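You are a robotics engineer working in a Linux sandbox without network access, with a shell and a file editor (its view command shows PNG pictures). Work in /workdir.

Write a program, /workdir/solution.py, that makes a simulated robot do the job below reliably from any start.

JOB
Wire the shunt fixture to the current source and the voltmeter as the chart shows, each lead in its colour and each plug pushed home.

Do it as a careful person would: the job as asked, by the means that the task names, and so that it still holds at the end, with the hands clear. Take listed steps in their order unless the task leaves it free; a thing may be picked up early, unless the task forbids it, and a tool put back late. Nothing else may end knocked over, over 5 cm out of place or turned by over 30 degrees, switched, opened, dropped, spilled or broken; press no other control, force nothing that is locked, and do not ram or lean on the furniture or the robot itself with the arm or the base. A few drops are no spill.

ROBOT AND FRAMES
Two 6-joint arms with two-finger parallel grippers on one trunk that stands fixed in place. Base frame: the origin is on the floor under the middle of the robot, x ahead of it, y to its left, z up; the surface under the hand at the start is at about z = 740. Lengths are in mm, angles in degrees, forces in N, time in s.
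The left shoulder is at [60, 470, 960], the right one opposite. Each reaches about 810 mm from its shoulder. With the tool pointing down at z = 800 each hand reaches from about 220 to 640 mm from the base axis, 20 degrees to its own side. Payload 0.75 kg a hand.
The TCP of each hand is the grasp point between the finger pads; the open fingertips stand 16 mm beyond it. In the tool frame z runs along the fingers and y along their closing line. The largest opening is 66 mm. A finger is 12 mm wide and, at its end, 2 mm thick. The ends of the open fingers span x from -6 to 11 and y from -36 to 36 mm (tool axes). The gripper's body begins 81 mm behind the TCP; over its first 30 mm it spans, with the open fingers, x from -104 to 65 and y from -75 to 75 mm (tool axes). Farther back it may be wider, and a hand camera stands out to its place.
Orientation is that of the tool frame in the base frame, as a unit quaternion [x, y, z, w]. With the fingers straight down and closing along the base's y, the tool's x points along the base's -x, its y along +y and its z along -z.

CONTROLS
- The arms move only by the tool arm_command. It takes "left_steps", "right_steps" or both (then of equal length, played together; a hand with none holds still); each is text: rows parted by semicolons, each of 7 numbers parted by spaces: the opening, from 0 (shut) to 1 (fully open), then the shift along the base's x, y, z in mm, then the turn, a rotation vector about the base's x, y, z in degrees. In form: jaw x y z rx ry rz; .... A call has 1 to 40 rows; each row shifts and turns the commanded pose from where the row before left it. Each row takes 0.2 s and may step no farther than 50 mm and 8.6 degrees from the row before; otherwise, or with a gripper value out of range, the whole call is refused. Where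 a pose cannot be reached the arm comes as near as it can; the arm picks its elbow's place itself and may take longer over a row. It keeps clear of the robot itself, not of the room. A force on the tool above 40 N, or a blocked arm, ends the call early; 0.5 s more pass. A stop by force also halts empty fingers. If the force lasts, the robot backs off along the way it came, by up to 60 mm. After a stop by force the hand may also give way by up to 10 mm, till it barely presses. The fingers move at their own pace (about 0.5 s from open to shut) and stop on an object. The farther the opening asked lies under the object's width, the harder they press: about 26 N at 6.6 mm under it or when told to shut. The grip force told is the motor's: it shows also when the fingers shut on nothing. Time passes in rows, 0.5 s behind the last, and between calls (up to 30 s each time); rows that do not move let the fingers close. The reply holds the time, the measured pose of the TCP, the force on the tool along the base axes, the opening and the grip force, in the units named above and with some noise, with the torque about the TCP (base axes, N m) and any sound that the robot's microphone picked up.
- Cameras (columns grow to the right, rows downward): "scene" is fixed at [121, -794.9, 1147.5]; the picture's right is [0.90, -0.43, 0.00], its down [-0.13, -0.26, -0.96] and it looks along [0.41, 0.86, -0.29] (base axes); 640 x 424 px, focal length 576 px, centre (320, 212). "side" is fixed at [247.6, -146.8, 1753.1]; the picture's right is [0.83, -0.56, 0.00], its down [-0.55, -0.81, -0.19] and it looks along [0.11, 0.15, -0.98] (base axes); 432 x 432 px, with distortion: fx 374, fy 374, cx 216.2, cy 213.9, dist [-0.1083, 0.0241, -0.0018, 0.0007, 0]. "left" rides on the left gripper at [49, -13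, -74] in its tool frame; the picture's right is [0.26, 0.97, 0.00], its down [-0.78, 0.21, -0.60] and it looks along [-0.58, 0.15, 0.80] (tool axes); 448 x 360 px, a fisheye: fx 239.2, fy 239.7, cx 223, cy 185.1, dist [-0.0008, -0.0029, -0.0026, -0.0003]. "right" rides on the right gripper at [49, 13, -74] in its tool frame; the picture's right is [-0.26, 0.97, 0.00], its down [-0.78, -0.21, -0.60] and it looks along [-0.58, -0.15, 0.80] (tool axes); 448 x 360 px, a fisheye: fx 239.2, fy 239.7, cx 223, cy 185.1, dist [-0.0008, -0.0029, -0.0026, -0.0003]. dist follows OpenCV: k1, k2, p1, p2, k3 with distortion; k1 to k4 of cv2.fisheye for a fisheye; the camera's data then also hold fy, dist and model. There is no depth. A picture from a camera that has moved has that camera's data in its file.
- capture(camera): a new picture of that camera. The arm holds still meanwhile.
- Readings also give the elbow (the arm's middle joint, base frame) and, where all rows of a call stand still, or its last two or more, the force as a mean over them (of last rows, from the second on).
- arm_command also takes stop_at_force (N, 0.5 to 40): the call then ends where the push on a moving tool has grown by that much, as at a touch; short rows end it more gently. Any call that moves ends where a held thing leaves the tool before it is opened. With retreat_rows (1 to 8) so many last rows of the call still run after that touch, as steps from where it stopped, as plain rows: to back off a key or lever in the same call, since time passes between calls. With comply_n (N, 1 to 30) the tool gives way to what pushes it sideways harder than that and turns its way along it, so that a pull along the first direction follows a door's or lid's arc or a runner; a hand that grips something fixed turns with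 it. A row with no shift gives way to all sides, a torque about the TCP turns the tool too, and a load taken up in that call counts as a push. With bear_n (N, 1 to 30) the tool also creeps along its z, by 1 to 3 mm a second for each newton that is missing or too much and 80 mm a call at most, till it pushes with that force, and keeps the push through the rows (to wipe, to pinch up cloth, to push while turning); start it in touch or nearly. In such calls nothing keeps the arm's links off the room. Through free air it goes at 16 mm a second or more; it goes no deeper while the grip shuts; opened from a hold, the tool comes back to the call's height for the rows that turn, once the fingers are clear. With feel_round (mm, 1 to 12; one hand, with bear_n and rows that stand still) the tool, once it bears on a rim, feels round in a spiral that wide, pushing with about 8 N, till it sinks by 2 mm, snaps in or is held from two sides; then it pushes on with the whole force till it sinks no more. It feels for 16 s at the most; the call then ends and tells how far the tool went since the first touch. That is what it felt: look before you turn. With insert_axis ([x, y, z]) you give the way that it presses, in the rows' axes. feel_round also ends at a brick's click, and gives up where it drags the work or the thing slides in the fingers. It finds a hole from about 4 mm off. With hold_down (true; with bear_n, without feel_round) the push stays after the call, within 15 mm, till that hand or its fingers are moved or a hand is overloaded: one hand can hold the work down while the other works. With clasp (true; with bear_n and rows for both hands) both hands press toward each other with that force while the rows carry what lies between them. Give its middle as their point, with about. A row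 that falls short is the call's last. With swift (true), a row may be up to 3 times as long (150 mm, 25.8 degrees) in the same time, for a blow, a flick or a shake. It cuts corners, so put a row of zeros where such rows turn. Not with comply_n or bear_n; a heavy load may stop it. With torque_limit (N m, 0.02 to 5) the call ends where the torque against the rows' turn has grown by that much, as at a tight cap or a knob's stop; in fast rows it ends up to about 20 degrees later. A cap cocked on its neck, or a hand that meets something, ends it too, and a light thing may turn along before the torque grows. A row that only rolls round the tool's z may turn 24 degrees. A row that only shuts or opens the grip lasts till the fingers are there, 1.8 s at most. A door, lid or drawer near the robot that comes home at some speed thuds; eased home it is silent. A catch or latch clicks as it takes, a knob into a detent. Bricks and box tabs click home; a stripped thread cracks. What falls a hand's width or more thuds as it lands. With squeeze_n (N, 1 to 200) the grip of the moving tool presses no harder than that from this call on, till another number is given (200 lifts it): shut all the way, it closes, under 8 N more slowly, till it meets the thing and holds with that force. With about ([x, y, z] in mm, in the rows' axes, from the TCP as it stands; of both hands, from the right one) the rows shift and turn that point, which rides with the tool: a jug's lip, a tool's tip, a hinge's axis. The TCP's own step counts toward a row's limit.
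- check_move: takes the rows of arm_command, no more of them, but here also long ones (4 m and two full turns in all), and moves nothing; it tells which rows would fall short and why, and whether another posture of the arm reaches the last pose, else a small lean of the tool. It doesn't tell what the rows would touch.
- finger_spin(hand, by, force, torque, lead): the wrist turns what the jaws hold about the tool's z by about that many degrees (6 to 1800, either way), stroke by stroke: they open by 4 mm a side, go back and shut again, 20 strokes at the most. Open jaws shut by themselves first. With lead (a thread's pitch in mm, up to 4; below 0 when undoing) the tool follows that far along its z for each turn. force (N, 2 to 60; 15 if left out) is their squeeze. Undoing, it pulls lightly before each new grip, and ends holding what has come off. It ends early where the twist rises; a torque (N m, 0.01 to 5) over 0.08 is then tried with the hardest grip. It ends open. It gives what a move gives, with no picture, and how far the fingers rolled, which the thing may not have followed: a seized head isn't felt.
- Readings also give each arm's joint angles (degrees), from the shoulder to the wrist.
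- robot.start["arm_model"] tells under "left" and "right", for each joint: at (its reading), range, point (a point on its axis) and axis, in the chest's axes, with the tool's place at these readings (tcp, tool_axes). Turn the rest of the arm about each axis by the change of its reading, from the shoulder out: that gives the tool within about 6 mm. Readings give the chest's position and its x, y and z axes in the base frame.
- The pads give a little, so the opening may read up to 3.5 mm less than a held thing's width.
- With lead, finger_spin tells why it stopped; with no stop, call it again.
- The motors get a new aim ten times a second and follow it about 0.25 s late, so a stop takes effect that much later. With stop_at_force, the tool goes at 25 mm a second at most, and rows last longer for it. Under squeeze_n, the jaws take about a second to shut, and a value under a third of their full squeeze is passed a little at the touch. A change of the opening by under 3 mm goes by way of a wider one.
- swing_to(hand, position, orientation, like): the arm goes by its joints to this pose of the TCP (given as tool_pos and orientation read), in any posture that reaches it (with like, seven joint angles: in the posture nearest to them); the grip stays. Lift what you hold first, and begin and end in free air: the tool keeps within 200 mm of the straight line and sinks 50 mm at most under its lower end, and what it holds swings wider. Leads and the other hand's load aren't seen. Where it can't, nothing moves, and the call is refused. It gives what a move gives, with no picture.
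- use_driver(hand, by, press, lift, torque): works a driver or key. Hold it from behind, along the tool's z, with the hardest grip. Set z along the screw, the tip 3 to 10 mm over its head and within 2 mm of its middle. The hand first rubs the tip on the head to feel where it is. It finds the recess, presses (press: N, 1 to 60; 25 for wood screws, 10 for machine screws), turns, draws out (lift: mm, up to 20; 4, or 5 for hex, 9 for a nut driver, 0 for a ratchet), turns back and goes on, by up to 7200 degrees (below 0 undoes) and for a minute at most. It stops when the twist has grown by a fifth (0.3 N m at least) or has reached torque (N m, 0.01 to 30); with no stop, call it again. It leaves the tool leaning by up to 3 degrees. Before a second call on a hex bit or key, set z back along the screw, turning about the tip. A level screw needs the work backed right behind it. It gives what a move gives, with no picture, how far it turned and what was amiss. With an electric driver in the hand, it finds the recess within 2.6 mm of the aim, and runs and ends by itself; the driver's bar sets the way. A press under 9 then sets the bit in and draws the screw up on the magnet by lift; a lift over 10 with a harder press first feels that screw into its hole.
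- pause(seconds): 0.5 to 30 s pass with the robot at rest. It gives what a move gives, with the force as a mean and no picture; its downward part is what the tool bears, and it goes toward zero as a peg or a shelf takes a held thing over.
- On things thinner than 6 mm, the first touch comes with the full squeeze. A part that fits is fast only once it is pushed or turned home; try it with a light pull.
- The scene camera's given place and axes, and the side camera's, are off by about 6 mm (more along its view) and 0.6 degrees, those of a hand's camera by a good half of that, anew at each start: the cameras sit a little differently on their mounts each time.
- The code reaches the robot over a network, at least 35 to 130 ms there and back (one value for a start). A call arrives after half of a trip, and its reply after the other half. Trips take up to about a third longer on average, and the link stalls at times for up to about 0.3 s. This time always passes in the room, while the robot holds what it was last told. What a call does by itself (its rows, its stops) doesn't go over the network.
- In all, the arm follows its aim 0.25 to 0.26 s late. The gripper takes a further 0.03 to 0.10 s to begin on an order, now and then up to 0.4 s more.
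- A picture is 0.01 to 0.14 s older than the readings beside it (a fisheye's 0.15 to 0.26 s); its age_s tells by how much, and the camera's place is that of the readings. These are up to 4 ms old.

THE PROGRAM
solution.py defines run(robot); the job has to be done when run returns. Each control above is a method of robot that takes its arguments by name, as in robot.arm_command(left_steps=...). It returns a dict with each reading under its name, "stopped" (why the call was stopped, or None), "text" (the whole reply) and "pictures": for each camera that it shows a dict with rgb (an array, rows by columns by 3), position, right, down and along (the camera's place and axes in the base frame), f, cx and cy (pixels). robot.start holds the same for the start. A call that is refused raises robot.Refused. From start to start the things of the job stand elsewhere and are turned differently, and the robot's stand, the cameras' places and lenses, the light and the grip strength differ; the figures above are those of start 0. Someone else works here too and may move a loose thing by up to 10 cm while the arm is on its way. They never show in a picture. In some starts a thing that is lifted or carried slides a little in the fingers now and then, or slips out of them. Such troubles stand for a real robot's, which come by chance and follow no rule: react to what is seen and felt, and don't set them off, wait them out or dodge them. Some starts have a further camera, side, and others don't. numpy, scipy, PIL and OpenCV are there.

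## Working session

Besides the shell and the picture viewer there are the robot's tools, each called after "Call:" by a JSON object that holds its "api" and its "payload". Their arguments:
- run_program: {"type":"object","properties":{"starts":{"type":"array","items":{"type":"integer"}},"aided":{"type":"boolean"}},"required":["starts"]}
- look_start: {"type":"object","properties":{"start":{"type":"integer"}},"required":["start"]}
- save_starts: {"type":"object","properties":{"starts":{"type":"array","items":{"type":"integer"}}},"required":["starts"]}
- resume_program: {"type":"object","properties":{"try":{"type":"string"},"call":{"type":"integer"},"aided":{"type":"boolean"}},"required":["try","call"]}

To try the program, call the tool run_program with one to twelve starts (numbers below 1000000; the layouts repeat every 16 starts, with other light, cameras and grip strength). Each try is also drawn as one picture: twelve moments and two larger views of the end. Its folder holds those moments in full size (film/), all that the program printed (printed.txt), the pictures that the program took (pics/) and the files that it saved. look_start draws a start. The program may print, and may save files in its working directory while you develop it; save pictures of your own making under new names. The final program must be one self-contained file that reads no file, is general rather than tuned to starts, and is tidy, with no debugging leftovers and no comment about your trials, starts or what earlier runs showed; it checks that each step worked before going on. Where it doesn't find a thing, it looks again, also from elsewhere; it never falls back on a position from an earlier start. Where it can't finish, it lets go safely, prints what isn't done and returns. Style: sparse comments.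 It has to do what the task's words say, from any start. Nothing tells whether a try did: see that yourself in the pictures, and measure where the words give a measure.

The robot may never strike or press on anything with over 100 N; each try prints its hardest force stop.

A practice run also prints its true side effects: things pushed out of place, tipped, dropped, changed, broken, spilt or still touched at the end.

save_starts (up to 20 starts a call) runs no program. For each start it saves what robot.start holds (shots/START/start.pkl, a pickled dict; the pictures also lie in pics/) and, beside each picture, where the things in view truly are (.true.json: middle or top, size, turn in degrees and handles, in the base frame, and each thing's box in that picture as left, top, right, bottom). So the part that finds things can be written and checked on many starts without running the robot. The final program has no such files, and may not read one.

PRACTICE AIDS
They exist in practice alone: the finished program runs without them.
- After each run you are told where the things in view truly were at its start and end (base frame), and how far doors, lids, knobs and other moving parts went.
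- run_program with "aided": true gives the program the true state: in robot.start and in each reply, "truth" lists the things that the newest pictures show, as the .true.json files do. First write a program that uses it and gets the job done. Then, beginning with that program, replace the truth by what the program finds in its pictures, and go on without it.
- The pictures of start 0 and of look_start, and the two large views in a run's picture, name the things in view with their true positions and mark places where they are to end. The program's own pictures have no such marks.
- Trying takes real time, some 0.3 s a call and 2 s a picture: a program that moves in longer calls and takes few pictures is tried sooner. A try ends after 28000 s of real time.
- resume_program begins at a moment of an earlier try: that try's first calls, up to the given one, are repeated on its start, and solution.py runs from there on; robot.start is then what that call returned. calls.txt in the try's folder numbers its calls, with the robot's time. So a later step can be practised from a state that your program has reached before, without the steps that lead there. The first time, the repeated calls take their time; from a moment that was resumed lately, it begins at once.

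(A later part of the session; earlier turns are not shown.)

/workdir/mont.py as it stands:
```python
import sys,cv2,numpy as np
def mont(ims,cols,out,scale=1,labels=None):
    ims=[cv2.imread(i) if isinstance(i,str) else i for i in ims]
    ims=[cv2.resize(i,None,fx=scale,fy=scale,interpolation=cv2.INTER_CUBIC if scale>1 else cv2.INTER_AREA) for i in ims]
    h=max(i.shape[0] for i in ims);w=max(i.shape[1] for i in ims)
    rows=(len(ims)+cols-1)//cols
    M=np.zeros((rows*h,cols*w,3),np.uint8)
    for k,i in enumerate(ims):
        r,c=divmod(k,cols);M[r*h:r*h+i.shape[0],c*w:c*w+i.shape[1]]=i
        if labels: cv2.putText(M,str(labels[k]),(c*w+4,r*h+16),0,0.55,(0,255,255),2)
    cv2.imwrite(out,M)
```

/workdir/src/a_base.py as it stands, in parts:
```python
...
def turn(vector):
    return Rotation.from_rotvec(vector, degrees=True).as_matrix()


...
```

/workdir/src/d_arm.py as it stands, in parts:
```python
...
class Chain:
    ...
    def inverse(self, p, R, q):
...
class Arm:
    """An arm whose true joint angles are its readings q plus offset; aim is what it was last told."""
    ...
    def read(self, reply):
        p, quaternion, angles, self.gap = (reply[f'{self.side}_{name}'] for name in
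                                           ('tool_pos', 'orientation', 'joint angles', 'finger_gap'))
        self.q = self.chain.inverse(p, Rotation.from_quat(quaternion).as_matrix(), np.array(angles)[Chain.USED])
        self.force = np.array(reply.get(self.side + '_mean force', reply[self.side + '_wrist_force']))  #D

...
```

```bash
cd /workdir; cut -c1-230 runs/009_start0/out.txt | sed 's/array//g' | head -130
```

```text
5 mount left [-0.2  -2.31 -2.66] [-0.42 -0.11  0.04] 0.9852941
9 mount right [-2.89  2.69  4.6 ] [-0.11 -0.29  0.03] 0.9852941
14 find CURRENT SOURCE [249.58 134.69 986.04] 0.85596305
17 find SHUNT FIXTURE [ 251.07 -136.21  972.04] 0.0
17 find BENCH VOLTMETER [ 251.07 -136.21  972.04] 0.9138245
19 find SHUNT FIXTURE [254.42  15.57 973.  ] 0.9426749
21 track BENCH VOLTMETER 0.940788 [11.38 -2.3  -0.27] [ 1.77  1.11 -0.63]
23 track BENCH VOLTMETER 0.9405355 [-0.14  0.22 -0.76] [-0.01 -0.35 -0.2 ]
25 track SHUNT FIXTURE 0.96805364 [-0.01  0.6   0.8 ] [-0.04  0.13 -0.53]
27 track SHUNT FIXTURE 0.965127 [-0.47 -1.51 -0.02] [ 0.08 -0.06  0.34]
31 track CURRENT SOURCE 0.9235537 [-4.64  4.14 -1.2 ] [ 0.1  -0.05 -0.35]
34 track CURRENT SOURCE 0.9081415 [0.43 0.77 2.  ] [-0.05  0.52  0.02]
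36 track SHUNT FIXTURE 0.0 [0. 0. 0.] [0. 0. 0.]
36 find SHUNT FIXTURE [310.92  32.65 850.79] 0.9593814
38 track SHUNT FIXTURE 0.9444175 [0.06 1.59 2.27] [-0.11  0.48 -0.31]
38 calibrated [0.77 0.56 0.73 0.93 1.05 0.74 0.6  0.51 1.15 0.37 1.15] [([-0.79, -0.49,  0.51,  1.86,  1.32, -4.18]), ([-0.78, -0.32,  0.46,  2.65,  0.03,  1.13])] [(([493.13, 152.28, 740.  ]), 4.1790399008388475), 
41 track CURRENT SOURCE 0.856757 [ 1.87 -1.    2.08] [0.2  0.44 0.12]
45 track BENCH VOLTMETER 0.91663027 [ 0.2  -0.72 -0.25] [0.32 0.01 0.02]
45 loose {'red': [[417.7, -82.89, 745.63, -37.64, -4.5, 0.96], [420.31, -56.31, 745.79, -18.98, -4.02, 0.89]], 'blue': [[442.44, -11.23, 745.48, 3.98, -4.98, 0.89], [442.22, 37.32, 745.59, 7.34, -4.92, 0.88]], 'yellow': [[403.37, 
45 options [('COM', 0.0, -3.8, 'r', 'r'), ('VOLTS', 0.0, -3.0, 'r', 'r'), ('MINUS', 0.0, -3.6, 'l', 'l'), ('B', 0.2, -1.6, 'r', 'r'), ('C', 0.2, -1.1, 'l', 'l'), ('PLUS', 0.5, -2.7, 'l', 'l'), ('A', 0.6, -1.4, 'r', 'r'), ('D', 2.0
45 ===== D [435.6  119.92 745.48  -3.1   -5.81] left right
50 hover [435.6  119.92 745.48  -3.1   -5.81] 0.0 [(1.8813807385712675, ([437.36, 119.25, 744.79,  -2.39,  -3.13]), 0.9200130711797282), (48.298719762518445, ([439.68, 168.04, 745.19,  -0.36,  -3.88]), 0.8589702939868556
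50 clearance [[-0.69, 4.0, 11.5, 11.5], [-0.64, 0.0, 11.5, 11.5], [-0.64, 8.0, 11.5, 11.5], [-0.59, -4.0, 11.5, 11.5]]
55 down [ 0.16 -0.38  1.27] 23.8 [-8.18  7.75  8.63]
56 down [ 0.15 -1.29  1.25] 22.3 [-6.05  4.03 15.4 ]
57 grip [ 0.62 -2.17  1.43] 11.3
61 lay [362.   -94.   746.05   0.     0.  ] -12.0 [ 0.85  0.92 -0.08] 11.3
69 hover [362.   -94.   746.05   0.     0.  ] 0.0 [(3.8386804596666626, ([365.02, -96.38, 745.3 , -31.36,  -2.51]), 0.8798861792236501)]
71 hover [365.02 -96.38 745.3  -31.36  -2.51] 0.0 [(0.41328351660479906, ([364.96, -95.97, 745.57, -32.46,  -3.18]), 0.8261132586926699)]
71 clearance [[-0.69, 4.0, 11.5, 11.5], [-0.64, 0.0, 11.5, 11.5], [-0.62, 8.0, 11.5, 11.5], [-0.59, -4.0, 11.5, 11.5]]
76 down [-0.53  0.12  0.37] 23.3 [-2.95 -2.98 10.31]
77 grip [-0.53  0.26  0.33] 10.8
80 held fresh [  5.25  -0.19 -12.29  -0.31  -1.43] 0.8067225542935459
80 track SHUNT FIXTURE 0.90224195 [ 1.63 -0.65 -1.06] [ 0.21 -0.15 -0.03]
80 approach 85 roll 0.0 miss [-82.65  -1.25  16.74] axis [ 1.   -0.01 -0.04] mouth [-1.84  0.43  0.65] T [-114.    -1.    18.9] yaw 0 tilt 89 box [553.0, -10.0]
82 held [  5.04  -0.16 -12.2   -0.59  -2.18] 0.7614738968285648
82 track SHUNT FIXTURE 0.853618 [-0.2  -1.08  0.35] [0.22 0.31 0.43]
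82 approach 26 roll 0.0 miss [-28.9   -2.9   -3.45] axis [ 1.   -0.   -0.02] mouth [ 0.44 -0.13  0.39] T [-58.   -3.   -2.1] yaw 0 tilt 91 box [553.0, -10.0]
84 held [  4.95  -0.08 -12.22  -0.46  -2.62] 0.827272402156483
84 track SHUNT FIXTURE 0.9322821 [-0.24  0.56 -0.16] [-0.06  0.11 -0.13]
84 approach 11 roll 0.0 miss [-9.71  0.51  0.13] axis [ 1.  0. -0.] mouth [ 0.39 -0.24  0.35] T [-39.    0.    0.9] yaw 1 tilt 92 box [553.0, -10.0]
86 held [  4.89  -0.02 -12.18  -0.36  -2.97] 0.8348268344641873
86 track SHUNT FIXTURE 0.92675954 [-0.2   0.23  0.15] [ 0.01  0.23 -0.1 ]
86 approach 3 roll 0.0 miss [-3.75  1.06 -0.67] axis [ 1.    0.01 -0.  ] mouth [ 0.48 -0.04  0.28] T [-33.    1.   -0.1] yaw 1 tilt 93 box [553.0, -10.0]
89 held [  4.81  -0.08 -12.12  -0.68  -2.93] 0.8210959890812778
89 track SHUNT FIXTURE 0.9289463 [-0.11  0.14  0.23] [-0.09  0.35 -0.12]
89 approach 3 roll 0.0 miss [-3.08 -2.28 -0.88] axis [ 1.   -0.01 -0.  ] mouth [0.5  0.18 0.4 ] T [-32.   -2.   -0.1] yaw 0 tilt 93 box [553.0, -10.0]
92 held [  4.89  -0.07 -12.15  -0.47  -2.66] 0.7741615030754125
92 track SHUNT FIXTURE 0.9259506 [-0.11  0.69  0.4 ] [-0.14  0.39 -0.19]
92 approach 3 roll 0.0 miss [-3.57 -0.67  0.11] axis [1.   0.   0.01] mouth [ 0.57 -0.17  0.3 ] T [-33.   -1.    0.9] yaw 1 tilt 93 box [553.0, -10.0]
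93 push F 0.0 [-2.68 -1.09 -0.74] [ 1. -0. -0.] [-7.41 -9.44  1.85] T [-32.   -1.   -0.1] yaw 0 tilt 92 box [553.0, -10.0] []
94 push F 0.9 [ 0.81 -3.08 -0.53] [ 1. -0. -0.] [-7.04 -9.17  2.15] T [-28.   -3.   -0.1] yaw 0 tilt 92 box [553.0, -10.0] []
95 push F 0.0 [ 2.   -1.19 -1.1 ] [ 1. -0. -0.] [-8.05 -9.71  1.57] T [-27.   -1.   -0.1] yaw 0 tilt 92 box [553.0, -10.0] []
96 push F 0.5 [ 2.21 -0.71 -1.  ] [ 1. -0. -0.] [-8.85 -9.95  1.22] T [-27.    0.   -0.1] yaw 0 tilt 92 box [553.0, -10.0] []
97 push F 2.4 [ 2.48 -0.65 -1.16] [ 1.    0.   -0.01] [-6.74 -5.16  1.58] T [-27.    0.   -0.1] yaw 1 tilt 92 box [553.0, -10.0] []
98 push F 4.2 [ 3.63 -0.44 -1.48] [ 1.  0. -0.] [-8.06 -5.23  0.25] T [-25.    0.   -1.1] yaw 1 tilt 92 box [553.0, -10.0] []
99 push F 4.8 [ 4.76 -0.59 -1.41] [ 1.    0.01 -0.  ] [-10.55  -7.79   0.68] T [-24.    0.   -1.1] yaw 1 tilt 92 box [553.0, -10.0] []
100 push F 5.3 [ 5.16 -0.66 -1.31] [ 1.    0.01 -0.  ] [-11.44  -7.39   0.04] T [-24.   -1.   -1.1] yaw 1 tilt 92 box [553.0, -10.0] []
101 push F 7.0 [ 8.28 -0.49 -1.7 ] [ 1.  0. -0.] [-13.7   -9.56  -0.26] T [-21.    0.   -1.1] yaw 1 tilt 92 box [553.0, -10.0] []
102 push F 5.5 [ 9.03 -0.48 -1.68] [ 1.  0. -0.] [-12.14  -7.58   1.18] T [-20.    0.   -1.1] yaw 1 tilt 92 box [553.0, -10.0] []
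103 push F 6.6 [ 9.66 -0.46 -1.61] [ 1.    0.   -0.01] [-16.05 -10.74   1.69] T [-19.    0.   -1.1] yaw 1 tilt 91 box [553.0, -10.0] []
104 push F 7.9 [ 9.79 -0.55 -1.55] [ 1.    0.   -0.01] [-13.87  -7.33   1.51] T [-19.    0.   -1.1] yaw 1 tilt 91 box [553.0, -10.0] []
105 push F 9.9 [10.65 -0.64 -1.82] [ 1.    0.   -0.01] [-19.87 -12.1    1.61] T [-18.    0.   -1.1] yaw 1 tilt 91 box [553.0, -10.0] []
106 push F 10.9 [13.21 -0.58 -1.54] [ 1.    0.   -0.01] [-14.2   -4.35   1.48] T [-16.    0.   -1.1] yaw 1 tilt 91 box [553.0, -10.0] []
107 push F 9.4 [14.94 -0.69 -1.46] [ 1.  0. -0.] [-17.81 -10.68   1.58] T [-14.    0.   -1.1] yaw 1 tilt 91 box [553.0, -10.0] ['heard: snap']
108 push F 9.0 [15.3  -0.65 -1.55] [ 1.   -0.   -0.01] [-19.78 -11.88   2.21] T [-14.    0.   -0.1] yaw 0 tilt 91 box [553.0, -10.0] []
109 push F 10.7 [15.64 -0.78 -1.43] [ 1.   -0.   -0.01] [-23.11 -13.12   3.24] T [-13.    0.   -0.1] yaw 0 tilt 91 box [553.0, -10.0] []
110 push F 12.4 [15.96 -0.75 -1.42] [ 1.   -0.   -0.01] [-21.26  -9.75   3.81] T [-13.    0.   -0.1] yaw 0 tilt 91 box [553.0, -10.0] []
111 push F 14.0 [18.32 -1.6  -0.95] [ 1.  0. -0.] [-24.3  -12.67   3.85] T [-14.    0.2  -0.1] yaw -1 tilt 90 box [555.0, -10.0] []
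112 push F 12.7 [19.49 -2.28 -0.87] [ 1. -0. -0.] [-25.7  -15.07   4.59] T [-14.    0.4  -0.1] yaw -2 tilt 90 box [555.0, -10.0] []
113 push F 13.2 [20.68 -2.57 -0.89] [ 1.   -0.01 -0.  ] [-25.5  -13.99   5.2 ] T [-14.    0.4  -0.1] yaw -2 tilt 91 box [556.0, -10.0] []
114 push F 13.7 [23.79 -3.59 -1.06] [ 1.  0. -0.] [-25.14 -13.27   4.24] T [-14.    0.5  -0.1] yaw -2 tilt 91 box [558.0, -10.0] []
115 push F 12.2 [24.03 -3.53 -1.18] [ 1.   -0.   -0.01] [-27.76 -16.67   5.8 ] T [-14.    0.5  -0.1] yaw -2 tilt 90 box [558.0, -10.0] []
116 push F 14.0 [32.3  -6.68 -0.8 ] [ 1.    0.01 -0.  ] [-20.12  -9.48   1.06] T [-14.2   0.9  -0.1] yaw -4 tilt 90 box [563.0, -11.0] []
117 push F 12.5 [38.33 -6.65 -0.76] [ 1.  0. -0.] [-23.65 -14.44   3.7 ] T [-14.2   3.1  -0.1] yaw -6 tilt 91 box [567.0, -10.0] []
118 push F 11.0 [43.98 -6.95 -1.25] [ 1.    0.01 -0.  ] [-20.51 -11.51   4.69] T [-13.4   2.   -0.1] yaw -6 tilt 91 box [570.0, -9.0] []
119 push F 9.5 [48.97 -6.37 -1.74] [ 1.    0.01 -0.01] [-24.29 -16.54   5.15] T [-14.6   2.2  -1.1] yaw -7 tilt 91 box [574.0, -7.0] []
120 push F 8.0 [51.47 -5.48 -2.16] [ 1.    0.01 -0.01] [-25.06 -17.9    7.15] T [-14.5   3.3  -1.1] yaw -8 tilt 92 box [576.0, -6.0] []
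121 push F 6.5 [51.49 -5.1  -2.34] [ 1.    0.01 -0.01] [-26.57 -20.32   9.01] T [-14.5   3.3  -1.1] yaw -8 tilt 92 box [576.0, -6.0] []
122 push F 8.5 [54.33 -4.77 -2.6 ] [ 1.    0.01 -0.01] [-24.86 -17.54   6.11] T [-14.7   2.3  -1.1] yaw -8 tilt 92 box [578.0, -5.0] []
124 unloaded 54.15119080062436 [-9.34 -9.58  4.86] T [-14.7   2.3  -1.1] yaw -6 tilt 92 box [578.0, -5.0]
125 released T [-14.1   0.1  -0.1] yaw -2 tilt 91 box [578.0, -5.0]
128 track SHUNT FIXTURE 0.0 [0. 0. 0.] [0. 0. 0.]
131 track BENCH VOLTMETER 0.91215634 [ 4.16 17.01 -0.12] [ 0.15  0.03 -3.13]
134 track CURRENT SOURCE 0.86647534 [ 1.32 -1.92  2.02] [0.3  0.42 0.09]
134 loose {'red': [[430.96, -54.88, 745.8, -4.72, -1.94, 0.87], [424.99, -88.73, 745.2, -35.18, -4.96, 0.78], [318.77, -334.62, 745.97, 69.48, 0.79, 0.49]], 'blue': [[447.55, -11.26, 745.56, 0.72, -4.57, 0.9], [442.33, 37.49, 745.
134 options [('COM', 0.0, -3.8, 'r', 'r'), ('VOLTS', 0.0, -3.0, 'r', 'r'), ('MINUS', 0.0, -4.1, 'l', 'l'), ('B', 0.2, -1.4, 'r', 'r'), ('C', 0.2, -0.7, 'l', 'l'), ('A', 0.6, -1.4, 'r', 'r'), ('PLUS', 2.0, -3.8, 'r', 'l')]
134 ===== PLUS [430.96 -54.88 745.8   -4.72  -1.94] right left
139 hover [430.96 -54.88 745.8   -4.72  -1.94] 0.0 [(1.3001496283618255, ([431.04, -56.17, 745.83,  -9.31,  -1.41]), 0.9718137254901962), (35.644172306802346, ([424.81, -89.99, 745.27, -39.78,  -3.06]), 0.658437776760681
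139 clearance [[-0.69, 4.0, 11.5, 11.5], [-0.64, 0.0, 11.5, 11.5], [-0.64, 8.0, 11.5, 11.5], [-0.59, -4.0, 11.5, 11.5]]
142 down [-0.14  0.41  0.33] 23.0 [-3.39 -4.63  5.24]
143 grip [-0.02  0.39  0.33] 11.1
147 lay [410.    68.   746.05   0.     0.  ] 12.0 [ 0.28  1.9  -0.22] 11.1
154 hover [410.    68.   746.05   0.     0.  ] 0.0 [(10.916579394865629, ([418.92,  74.29, 744.35,  30.85,  -2.88]), 0.9024064171122994)]
156 hover [418.92  74.29 744.35  30.85  -2.88] 0.0 [(0.5785938950458814, ([418.34,  74.31, 743.97,  32.14,  -2.4 ]), 0.8874735602720536)]
156 clearance [[-0.69, 4.0, 11.5, 11.5], [-0.64, 0.0, 11.5, 11.5], [-0.64, 8.0, 11.5, 11.5], [-0.59, -4.0, 11.5, 11.5]]
159 down [ 0.02 -1.43  1.17] 23.3 [ 0.15 -1.56  4.63]
160 down [-0.07 -1.31  1.27] 22.5 [-4.8   5.96  5.04]
161 grip [-0.62 -0.15  1.2 ] 11.2
164 held fresh [  4.96   0.46 -13.15   0.28   0.47] 0.7307894776461152
164 track CURRENT SOURCE 0.9298518 [-0.72  0.83 -0.71] [-0.04 -0.07 -0.19]
164 approach 85 roll 0.0 miss [-84.97  -0.45  19.46] axis [ 1.    0.01 -0.  ] mouth [ 0.57 -0.1   0.5 ] T [-116.1   -0.2   20.9] yaw 0 tilt 90 box [554.0, 153.0]
166 held [  5.14   0.37 -13.17   0.29   0.58] 0.8913712774185425
166 track CURRENT SOURCE 0.94693595 [-0.26  1.12 -0.15] [ 0.09  0.35 -0.04]
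166 approach 26 roll 0.0 miss [-26.89   3.2   -3.88] axis [ 1.    0.   -0.01] mouth [ 0.75 -1.1   0.94] T [-57.7   2.8  -2.1] yaw -1 tilt 89 box [554.0, 153.0]
168 held [  5.1    0.39 -13.13   0.28   0.63] 0.8994030819294301
168 track CURRENT SOURCE 0.93873197 [-0.84  1.99 -1.14] [ 0.15 -0.02 -0.46]
168 approach 11 roll 0.0 miss [-10.75   0.46  -0.09] axis [ 1.  0. -0.] mouth [ 0.79 -1.2   1.07] T [-41.9  -0.3   1.9] yaw -1 tilt 90 box [554.0, 153.0]
170 held [  4.95   0.39 -13.11   0.38   0.65] 0.902347568584525
170 track CURRENT SOURCE 0.935821 [-0.73  1.64 -1.37] [ 0.1  -0.03 -0.32]
170 approach 3 roll 0.0 miss [-3.17  0.2  -0.75] axis [1. 0. 0.] mouth [ 0.69 -1.12  1.28] T [-33.9   0.1   0.9] yaw -1 tilt 90 box [554.0, 153.0]
173 held [  4.92   0.37 -13.05   0.19   0.72] 0.8813992529473407
173 track CURRENT SOURCE 0.93424636 [-0.73  1.69 -1.33] [ 0.1  -0.11 -0.32]
173 approach 3 roll 0.0 miss [-5.32  0.37 -0.59] axis [ 1.   -0.01 -0.  ] mouth [ 0.6  -1.16  1.1 ] T [-35.9   0.2   0.9] yaw -1 tilt 90 box [554.0, 153.0]
174 push F 0.0 [-3.4  -0.23 -0.89] [ 1.  0. -0.] [-6.74  7.13  1.73] T [-33.9  -0.9   0.9] yaw -1 tilt 90 box [554.0, 153.0] []
175 push F 0.0 [-2.48  0.2  -0.69] [ 1. -0. -0.] [-7.37  7.41  1.73] T [-32.9   0.    0.9] yaw -1 tilt 90 box [554.0, 153.0] []
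176 push F 0.9 [2.24 2.48 0.26] [ 1.  0. -0.] [-7.22  7.49  1.96] T [-28.7   2.8   1.9] yaw -1 tilt 90 box [554.0, 153.0] []
177 push F 0.0 [ 3.97  1.24 -0.64] [ 1.  0. -0.] [-7.61  7.45  1.77] T [-26.8   0.6   0.9] yaw -1 tilt 90 box [554.0, 153.0] []
178 push F 0.0 [ 4.35  0.84 -0.84] [ 1. -0. -0.] [-7.88  7.57  1.83] T [-26.8   0.6   0.9] yaw -1 tilt 90 box [554.0, 153.0] []
179 push F 1.7 [ 6.23  0.46 -1.36] [ 1. -0. -0.] [-7.59  6.01  1.21] T [-24.8   0.5  -0.1] yaw -1 tilt 89 box [554.0, 153.0] []
180 push F 1.1 [ 6.47  0.54 -1.3 ] [ 1.  0. -0.] [-6.49  3.88  2.35] T [-24.8   0.5  -0.1] yaw -1 tilt 89 box [554.0, 153.0] []
181 push F 3.0 [ 6.94  0.67 -1.26] [ 1. -0. -0.] [-10.35   7.1    1.35] T [-23.8   0.4  -0.1] yaw -1 tilt 89 box [554.0, 153.0] []
182 push F 4.5 [ 9.53  0.55 -1.3 ] [ 1.  0. -0.] [-10.91   6.99   1.82] T [-21.8   0.3  -0.1] yaw 0 tilt 89 box [554.0, 153.0] []
183 push F 3.0 [10.11  0.5  -1.27] [ 1. -0. -0.] [-10.01   6.68   2.9 ] T [-20.8   0.2  -0.1] yaw -1 tilt 89 box [554.0, 153.0] []
184 push F 4.4 [10.51  0.57 -1.27] [ 1. -0. -0.] [-11.18   6.29   2.4 ] T [-20.8   0.2  -0.1] yaw -1 tilt 89 box [554.0, 153.0] []
185 push F 6.1 [11.63  0.63 -1.01] [ 1.  0. -0.] [-15.91   9.52   3.24] T [-18.8   0.1  -0.1] yaw 0 tilt 89 box [554.0, 153.0] []
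186 push F 6.6 [11.83  0.62 -1.01] [ 1.  0. -0.] [-14.8    6.97   4.07] T [-18.8   0.1  -0.1] yaw 0 tilt 89 box [554.0, 153.0] []
187 push F 8.6 [12.52  0.7  -1.21] [ 1.  0. -0.] [-17.91   8.66   3.22] T [-18.8   0.1  -0.1] yaw 0 tilt 89 box [554.0, 153.0] []
188 push F 9.8 [15.15  0.74 -1.46] [ 1.    0.01 -0.  ] [-15.83   5.35   2.2 ] T [-15.8  -0.2  -0.1] yaw 0 tilt 89 box [554.0, 153.0] []
189 push F 8.3 [16.85  0.57 -1.26] [ 1.  0. -0.] [-15.47   6.4    2.53] T [-13.8  -0.3  -0.1] yaw 0 tilt 89 box [554.0, 153.0] ['heard: snap']
```

View /workdir/runs/009_start0/film.png

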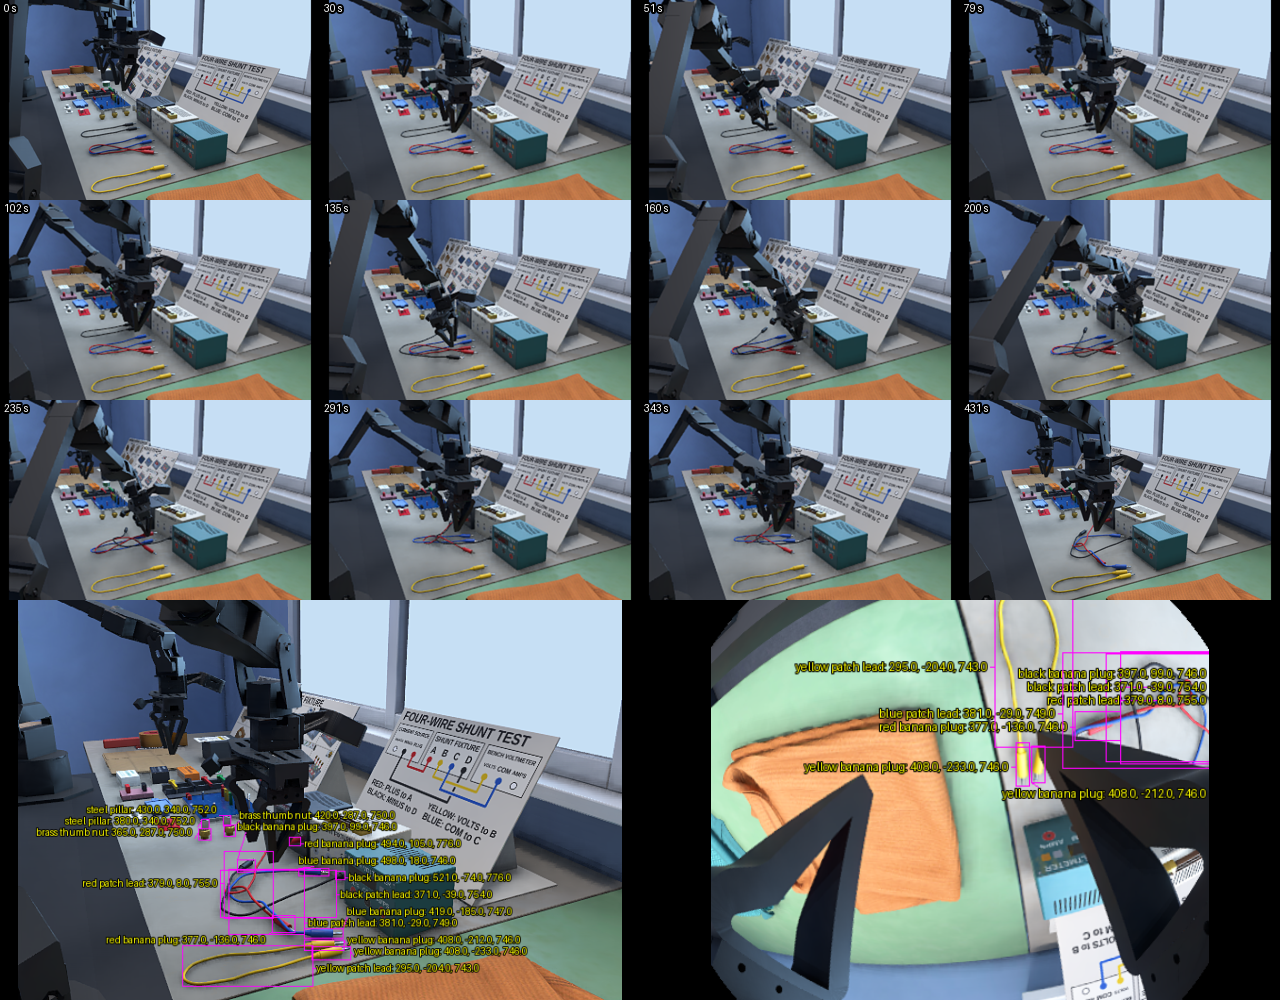

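```bash
cd /workdir; cut -c1-190 runs/009_start0/out.txt | sed 's/array//g' | tail -n +131 | grep -v "held \[\|clearance\|options\|loose"; tail -3 runs/009_start0/calls.txt | cut -c1-200
```

```text
190 push F 8.0 [17.2   0.57 -1.42] [ 1.  0. -0.] [-20.02  10.     3.72] T [-13.8  -0.3  -0.1] yaw 0 tilt 89 box [554.0, 153.0] []
191 push F 9.7 [17.24  0.54 -1.38] [ 1.    0.01 -0.01] [-22.28  10.54   4.07] T [-13.8  -0.3  -0.1] yaw 0 tilt 89 box [554.0, 153.0] []
192 push F 11.7 [17.53  0.62 -1.58] [ 1.    0.01 -0.01] [-24.78  10.01   4.16] T [-13.8  -0.3  -0.1] yaw 0 tilt 90 box [554.0, 153.0] []
193 push F 13.6 [17.93  0.28 -1.58] [ 1.    0.01 -0.01] [-22.14   6.23   3.21] T [-13.8  -0.3  -0.1] yaw 0 tilt 90 box [554.0, 153.0] []
194 push F 14.0 [19.03 -0.49 -1.52] [ 1.  0. -0.] [-23.17   7.07   1.81] T [-14.6  -0.1  -0.1] yaw -1 tilt 90 box [555.0, 153.0] []
195 push F 14.0 [19.39 -1.23 -1.42] [ 1.  0. -0.] [-22.96   6.81   1.16] T [-13.5   0.8  -0.1] yaw -1 tilt 90 box [555.0, 152.0] []
196 push F 14.0 [20.25 -2.04 -1.53] [ 1.  0. -0.] [-22.72   6.88   0.51] T [-14.2   1.   -0.1] yaw -2 tilt 89 box [556.0, 152.0] []
197 push F 14.0 [21.07 -2.35 -1.17] [ 1.  0. -0.] [-23.44   6.76   0.18] T [-13.4  -0.1  -0.1] yaw -2 tilt 89 box [556.0, 152.0] []
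198 push F 14.0 [21.91 -3.3  -0.97] [ 1.  0. -0.] [-23.14   7.17  -0.12] T [-14.    1.1  -0.1] yaw -3 tilt 89 box [557.0, 152.0] []
199 push F 14.0 [22.66 -3.97 -1.07] [ 1.  0. -0.] [-23.23   6.75   0.19] T [-14.    1.1  -0.1] yaw -3 tilt 89 box [557.0, 151.0] []
200 push F 14.0 [22.76 -4.08 -1.07] [ 1.  0. -0.] [-23.4    6.15   1.17] T [-14.    1.1  -0.1] yaw -3 tilt 89 box [557.0, 151.0] []
201 push F 14.0 [22.85 -4.02 -1.08] [ 1.  0. -0.] [-22.72   5.72   0.5 ] T [-13.    1.   -0.1] yaw -3 tilt 89 box [557.0, 151.0] []
203 unloaded 22.879336394443985 [-7.29  5.74  4.9 ] T [-13.    1.   -0.1] yaw -2 tilt 89 box [557.0, 151.0]
204 released T [-13.1   0.   -0.1] yaw -1 tilt 90 box [557.0, 151.0]
207 track CURRENT SOURCE 0.0 [0. 0. 0.] [0. 0. 0.]
210 track CURRENT SOURCE 0.8294082 [-1.29 18.47  2.65] [ 0.2   0.45 -3.34]
210 find CURRENT SOURCE [248.16 138.37 979.86] 0.8362345
213 track BENCH VOLTMETER 0.911466 [-0.45 -0.33 -0.56] [0.11 0.07 0.08]
213 ===== MINUS [448.58 181.27 745.71  56.52  -5.53] left left
218 hover [448.58 181.27 745.71  56.52  -5.53] -4.0 [(1.619886120646689, ([450.19, 181.04, 745.15,  62.24,  -3.2 ]), 0.82061767578125)]
223 down [1.29 0.2  1.47] 23.3 [-2.22  1.66  6.06]
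224 down [1.27 0.09 1.29] 22.9 [-6.13  7.05  9.8 ]
225 grip [-0.78  0.74  1.03] 11.3
228 held fresh [  9.52   0.52 -14.1    0.25   2.75] 0.8634798743508079
228 track CURRENT SOURCE 0.9056295 [-2.55  7.61 -0.83] [ 0.33 -0.01 -0.9 ]
228 approach 85 roll 0.0 miss [-84.49   5.01  19.64] axis [1.   0.01 0.03] mouth [ 2.73 -4.91  0.74] T [-116.9   11.    21.9] yaw -2 tilt 92 box [557.0, 151.0]
230 track CURRENT SOURCE 0.9321896 [-3.66  6.8   0.47] [ 0.13  0.55 -0.61]
230 approach 26 roll 0.0 miss [-30.52   3.23  -5.3 ] axis [ 1.   -0.01 -0.01] mouth [ 4.61 -5.22  0.8 ] T [-61.    7.2  -3.1] yaw -4 tilt 90 box [557.0, 151.0]
232 held fresh [  9.31   0.43 -13.97   0.06   2.76] 0.4377684975889596
232 track CURRENT SOURCE 0.6090015 [-2.09 -2.95 -1.39] [-0.27  0.08 -0.48]
232 approach 11 roll 0.0 miss [-9.56 -9.9  -1.69] axis [1. 0. 0.] mouth [1.7  4.38 1.67] T [-42.4   2.9   0.9] yaw -3 tilt 90 box [557.0, 151.0]
234 track CURRENT SOURCE 0.57860625 [-3.98  0.39 -0.96] [-0.97 -0.18  0.36]
234 SETBACK socket MINUS is not where it was
238 lay [407.94 152.76 746.05   0.     0.  ] 0.0 [0.9  0.38 1.56] 11.2
243 track CURRENT SOURCE 0.8411371 [-0.5  18.55  2.44] [ 0.22  0.53 -3.27]
243 find CURRENT SOURCE [249.71 135.23 986.2 ] 0.84453404
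246 track BENCH VOLTMETER 0.9141627 [ 0.4 -0.  -0.3] [ 0.08 -0.   -0.15]
246 ===== COM [455.7   -8.88 745.78 -28.62  -4.65] right right
249 hover [455.7   -8.88 745.78 -28.62  -4.65] 8.0 [(2.5355392698558212, ([457.92, -10.1 , 745.09, -28.67,  -3.07]), 0.8675389122277279), (44.60314398349144, ([461.72,  35.32, 745.
254 down [0.82 0.33 1.41] 23.1 [1.41 1.81 3.01]
255 down [ 0.69 -0.11  0.23] 23.1 [ -7.81 -11.78   4.19]
256 grip [ 0.59 -0.12 -0.07] 10.8
260 held fresh [  3.18  -0.04 -13.74  -1.39   0.74] 0.8118955512572534
260 track BENCH VOLTMETER 0.9388738 [-0.7  -1.15 -1.44] [-0.02 -0.39  0.31]
260 approach 85 roll 0.0 miss [-87.29  -1.19  14.08] axis [ 1.   -0.02  0.01] mouth [0.07 0.17 0.17] T [-116.4   -0.    13.9] yaw -1 tilt 93 box [551.0, -172.0]
262 track BENCH VOLTMETER 0.93877614 [-0.11  0.03 -0.93] [ 0.24 -0.26 -0.23]
262 approach 26 roll 0.0 miss [-27.96  -0.51  -3.01] axis [ 1.  0. -0.] mouth [-0.13  0.21  0.42] T [-57.3  -0.2  -2.1] yaw 0 tilt 92 box [551.0, -172.0]
264 track BENCH VOLTMETER 0.93397516 [-0.18 -0.04 -0.87] [ 0.15 -0.11 -0.2 ]
264 approach 11 roll 0.0 miss [-11.16  -0.46  -0.24] axis [1.   0.01 0.  ] mouth [0.08 0.25 0.7 ] T [-40.3  -0.4   0.9] yaw 0 tilt 92 box [551.0, -172.0]
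266 track BENCH VOLTMETER 0.93251145 [-0.2  -0.12 -0.65] [ 0.04 -0.1  -0.11]
266 approach 3 roll 0.0 miss [-3.96  0.96 -0.15] axis [ 1. -0.  0.] mouth [0.09 0.28 0.48] T [-33.1   1.2   0.9] yaw 0 tilt 92 box [551.0, -172.0]
269 track BENCH VOLTMETER 0.9241461 [-0.03 -0.12 -0.46] [ 0.22  0.   -0.1 ]
269 approach 3 roll 0.0 miss [-5.46 -1.09 -3.42] axis [ 1.  0. -0.] mouth [0.05 0.05 0.51] T [-34.3  -0.8  -3.1] yaw 0 tilt 92 box [551.0, -172.0]
272 track BENCH VOLTMETER 0.92563117 [-0.35 -0.28 -0.91] [ 0.12 -0.25 -0.01]
272 approach 3 roll 0.0 miss [-5.11 -0.35 -2.86] axis [ 1.    0.   -0.01] mouth [0.06 0.16 0.5 ] T [-34.2   0.2  -2.1] yaw 0 tilt 91 box [551.0, -172.0]
272 SETBACK the pin does not come to socket COM
276 lay [ 407.61 -176.15  746.05    0.      0.  ] 0.0 [-0.35  5.1   2.08] 10.9
282 real 766.3407702445984 cpu 64.572021258 pictures 52
280 427.3 s arm_command
281 429.8 s arm_command
282 431.0 s arm_command
```

```bash
cd /workdir; for d in runs/008_*; do stat -c '%y %n' $d/pics/000_left.png $d/log.pkl | cut -c12-19,36- | tr '\n' ' '; tail -1 $d/calls.txt | cut -c1-30; done; cat > lg.py <<'E'
import pickle,glob,sys,time
exec(''.join(open(f).read() for f in sorted(glob.glob('/workdir/src/[a-y]*.py'))))
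from mont import mont
from types import SimpleNamespace as NS
np.set_printoptions(precision=2, suppress=True, linewidth=220, legacy='1.25')
def load(run):
    L=pickle.load(open(f'/workdir/runs/{run}/log.pkl','rb'))
    for e in L:
        for p in e[2]['pictures'].values(): p['rgb']=cv2.imdecode(p['rgb'],1)
    return L
def joints(L,s):
    a=Arm(NS(start=L[0][2]),s);p,R=a.pose;out=[];qa=a.q
    for i,(n,kw,o) in enumerate(L):
        if n=='arm_command' and s+'_steps' in kw:
            rows=np.array([r.split() for r in kw[s+'_steps'].split(';')],float)
            for r in rows: p=p+r[1:4];R=turn(r[4:])@R
            q0=a.q;a.read(o);qa0=qa;qa=a.chain.inverse(p,R,a.q);out.append((i,a.q,a.q-q0,qa-a.q,qa-qa0))
    return out
E
cat > t30.py <<'E'
from lg import *
L=load('009_start0')
for s,rg in (('right',list(range(70,97))+list(range(247,273))),('left',list(range(155,177)))):
    for i,q,dq,lag,da in joints(L,s):
        if i in rg: print(s[0],i,'dq',dq,'lag',lag)
print([k for k in L[107][2] if not k.startswith(('left','right'))],L[107][2].get('heard'))
E
python3 t30.py
```

```text
00:00:00 runs/008_start1/pics/000_left.png 16:41:14 runs/008_start1/log.pkl 48 52.9 s arm_command
00:00:00 runs/008_start12/pics/000_left.png 16:40:51 runs/008_start12/log.pkl 48 51.9 s arm_command
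00:00:00 runs/008_start2/pics/000_left.png 16:40:51 runs/008_start2/log.pkl 48 53.0 s arm_command
00:00:00 runs/008_start4/pics/000_left.png 16:40:53 runs/008_start4/log.pkl 48 52.3 s arm_command
00:00:00 runs/008_start6/pics/000_left.png 16:40:54 runs/008_start6/log.pkl 48 55.7 s arm_command
00:00:00 runs/008_start9/pics/000_left.png 16:41:12 runs/008_start9/log.pkl 48 51.4 s arm_command
r 70 dq [ 0.75  5.7  -9.55 -0.15 14.22 29.71] lag [-0.02  1.21 -2.14  0.76  0.91 -0.57]
r 72 dq [ 0.01  4.24 -0.25 -0.21 -3.63  2.03] lag [-0.09  0.98 -1.99  0.68  0.46 -0.58]
r 73 dq [-0.01 -0.46  0.01  0.16 -0.61 -0.09] lag [-0.14 -0.48 -1.91  0.83  0.88 -0.46]
r 74 dq [-0.01  0.43 -0.13  0.17  0.88 -0.09] lag [-0.18  1.2  -1.64  0.58  0.68 -0.25]
r 75 dq [-0.01 -0.02  0.01 -0.13 -0.3   0.27] lag [-0.22 -0.44 -1.28  0.51  0.28 -0.32]
r 76 dq [ 0.02  1.78  0.16 -0.59 -1.86  1.05] lag [-0.28  1.37 -1.28  0.48  0.11 -0.51]
r 77 dq [ 0.16  0.06 -0.01 -0.46  0.07  0.11] lag [-0.44  1.32 -1.27  0.94  0.04 -0.62]
r 78 dq [-0.18 -5.2  -1.13  1.77  6.05 -3.32] lag [-0.26 -1.06 -1.23  0.52  0.21 -0.22]
r 79 dq [ -0.99  -0.95   1.48   2.05 -11.19 -32.67] lag [-0.13 -0.67 -1.12  0.19  0.48 -0.2 ]
r 81 dq [-4.9   7.18 -8.82 -0.83 -0.09 -5.2 ] lag [ 0.26  1.21 -2.36 -0.51  1.07  0.35]
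r 83 dq [-1.05  1.76 -3.74 -0.94  0.77 -1.16] lag [ 0.29  1.16 -2.22 -0.25  1.05  0.28]
r 85 dq [-0.4   0.76 -1.23 -0.15  0.12 -0.52] lag [ 0.15  1.09 -2.25 -0.04  1.19  0.33]
r 87 dq [ 0.74 -0.69  1.25 -0.91 -0.47  1.93] lag [ 0.18 -0.82 -1.41 -0.02  0.86  0.12]
r 88 dq [-1.01  0.37 -0.57  0.9  -0.06 -1.46] lag [ 0.16  1.2  -2.48 -0.14  1.52  0.11]
r 90 dq [ 0.91 -0.1   0.09 -0.39  0.41  0.6 ] lag [ 0.24 -0.96 -1.19 -0.53  0.93  0.3 ]
r 91 dq [-0.66  0.1  -0.1  -0.17 -0.34 -0.5 ] lag [-0.06  1.06 -2.27  0.05  1.21 -0.25]
r 93 dq [-0.15  0.53 -1.1   0.65  1.17 -0.61] lag [-0.11  0.94 -2.14  0.11  0.94 -0.25]
r 94 dq [-0.44  0.09 -0.23  0.13 -0.03 -0.53] lag [-0.04  0.95 -2.2  -0.08  1.02  0.15]
r 95 dq [ 0.    0.51 -0.95  0.27  0.47 -0.19] lag [-0.04  0.88 -2.03 -0.05  0.88 -0.17]
r 96 dq [ 0.    0.06 -0.14  0.04  0.06 -0.16] lag [-0.3   0.96 -2.21 -0.08  0.91 -0.19]
r 247 dq [ -1.85  49.78 -59.99   1.25  10.69  24.61] lag [-0.27  2.37 -5.03  1.06  2.4  -1.01]
r 248 dq [-0.45  0.43 -2.43  1.68  1.39 -1.62] lag [-0.15  2.32 -4.91  0.73  2.29 -0.9 ]
r 250 dq [-0.15  2.28  1.77 -0.88 -4.22  1.54] lag [-0.15  2.54 -4.35  0.55  2.11 -0.8 ]
r 251 dq [-0.01  0.9  -0.79 -0.    0.38  0.05] lag [-0.12  2.28 -4.95  0.55  2.35 -1.15]
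r 252 dq [ 0.01  0.03 -0.15 -0.25  0.11 -0.27] lag [-0.06  0.15 -4.13  0.81  2.01 -1.03]
r 253 dq [ 0.01 -0.2  -0.11  0.48  0.2   0.06] lag [-0.02 -0.03 -3.69  0.79  1.62 -0.72]
r 254 dq [ 0.01  1.1   0.91 -0.83 -2.52  1.09] lag [-0.01  2.02 -3.79  0.84  1.98 -1.08]
r 255 dq [-0.05  0.31 -0.47  0.25  0.48 -0.42] lag [ 0.05  2.27 -4.63  1.08  2.36 -1.21]
r 256 dq [ 0.01  0.02  0.03 -0.01 -0.04  0.03] lag [ 0.04  2.26 -4.66  1.1   2.4  -1.24]
r 257 dq [ 0.02 -4.21 -1.22  0.93  5.48 -2.29] lag [ 0.03  0.18 -4.78  1.    2.42 -0.95]
r 258 dq [ -7.08 -34.62  62.36  -1.2  -31.15 -31.56] lag [ 0.27 -0.09 -1.03 -0.37  0.6   0.32]
r 259 dq [ 0.66  1.88  0.97 -3.6  -1.33  3.45] lag [ 0.37  1.25 -1.1   0.08  0.74 -0.01]
r 261 dq [ -6.19   8.   -11.07   5.66   1.15 -12.33] lag [ 0.14  1.2  -2.14 -0.21  1.26  0.14]
r 263 dq [-1.44  1.47 -3.62  1.5   1.66 -3.02] lag [ 0.37  1.33 -2.31 -0.75  1.44  0.95]
r 265 dq [-0.29  1.14 -2.24  0.3   1.36 -0.32] lag [ 0.18  1.3  -2.35 -0.62  1.41  0.59]
r 267 dq [ 0.11 -0.68  0.49  0.41  0.29 -0.01] lag [ 0.55 -0.46 -1.16 -0.95  0.61  1.03]
r 268 dq [-0.28  0.81 -0.06 -0.28 -0.56 -0.16] lag [ 0.18  1.27 -2.41 -0.56  1.15  0.33]
r 270 dq [ 0.25 -0.94  0.31  0.07  0.2   0.35] lag [ 0.55 -0.35 -1.52 -0.58  1.25  0.53]
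r 271 dq [-0.26  1.07 -0.87  0.44  0.48 -0.97] lag [ 0.16  1.24 -2.24 -0.62  1.19  0.43]
l 155 dq [  0.1    6.12 -12.96  -1.19  15.21  28.75] lag [-0.07  0.85 -1.64  0.56  0.82 -0.21]
l 157 dq [-0.    3.17  1.4  -0.16 -4.04  2.15] lag [-0.08  0.93 -1.47  0.96  0.84 -0.27]
l 158 dq [ 0.03  0.8  -1.78  0.56  1.47 -0.2 ] lag [-0.13  0.4  -1.    0.77 -0.02 -0.29]
l 159 dq [-0.    0.83  1.52 -0.53 -3.49  0.9 ] lag [-0.17  0.81 -0.73  0.54  0.32 -0.14]
l 160 dq [ 0.04 -0.04  0.1  -0.15 -0.04  0.14] lag [-0.25  1.36 -1.91  0.69  1.25 -0.4 ]
l 161 dq [-0.02  0.07 -0.13  0.1   0.51 -0.17] lag [-0.23  1.29 -1.77  0.59  0.74 -0.23]
l 162 dq [ 0.07 -4.5  -0.88  0.78  5.92 -2.01] lag [-0.3  -1.1  -1.72  0.98  0.81 -0.6 ]
l 163 dq [ -0.02 -13.84  25.33  -0.54 -20.3  -22.74] lag [-0.18 -0.69 -0.9   0.58  0.62 -0.67]
l 165 dq [-6.11  7.53 -9.2   1.67  0.58 -8.13] lag [-0.15  1.07 -1.98  0.1   1.17 -0.21]
l 167 dq [-1.21  1.58 -3.94  0.65  1.97 -2.23] lag [-0.07  0.97 -1.67 -0.11  0.66  0.11]
l 169 dq [-0.63  0.78 -1.35  0.1   0.17 -0.68] lag [-0.11  0.91 -1.68  0.03  0.61 -0.1 ]
l 171 dq [ 0.49 -0.59  0.72 -0.22 -0.45  0.37] lag [ 0.15 -1.06 -0.55 -0.09  0.38  0.2 ]
l 172 dq [-0.47  0.21 -0.04  0.56  0.02 -0.82] lag [-0.21  1.01 -1.76 -0.03  0.99  0.1 ]
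l 174 dq [-0.04  0.47 -0.87 -0.04  0.61  0.19] lag [-0.17  0.78 -1.47 -0.15  0.8   0.25]
l 175 dq [-0.12  0.02 -0.08  0.04  0.03 -0.16] lag [-0.22  0.98 -1.79 -0.1   0.92  0.14]
l 176 dq [-0.53  0.13 -0.43  0.    0.18 -0.59] lag [-0.05  0.93 -1.63 -0.17  0.78  0.61]
['stopped', 'text', 't', 'chest position', 'chest axes', 'heard', 'truth', 'pictures'] snap
```

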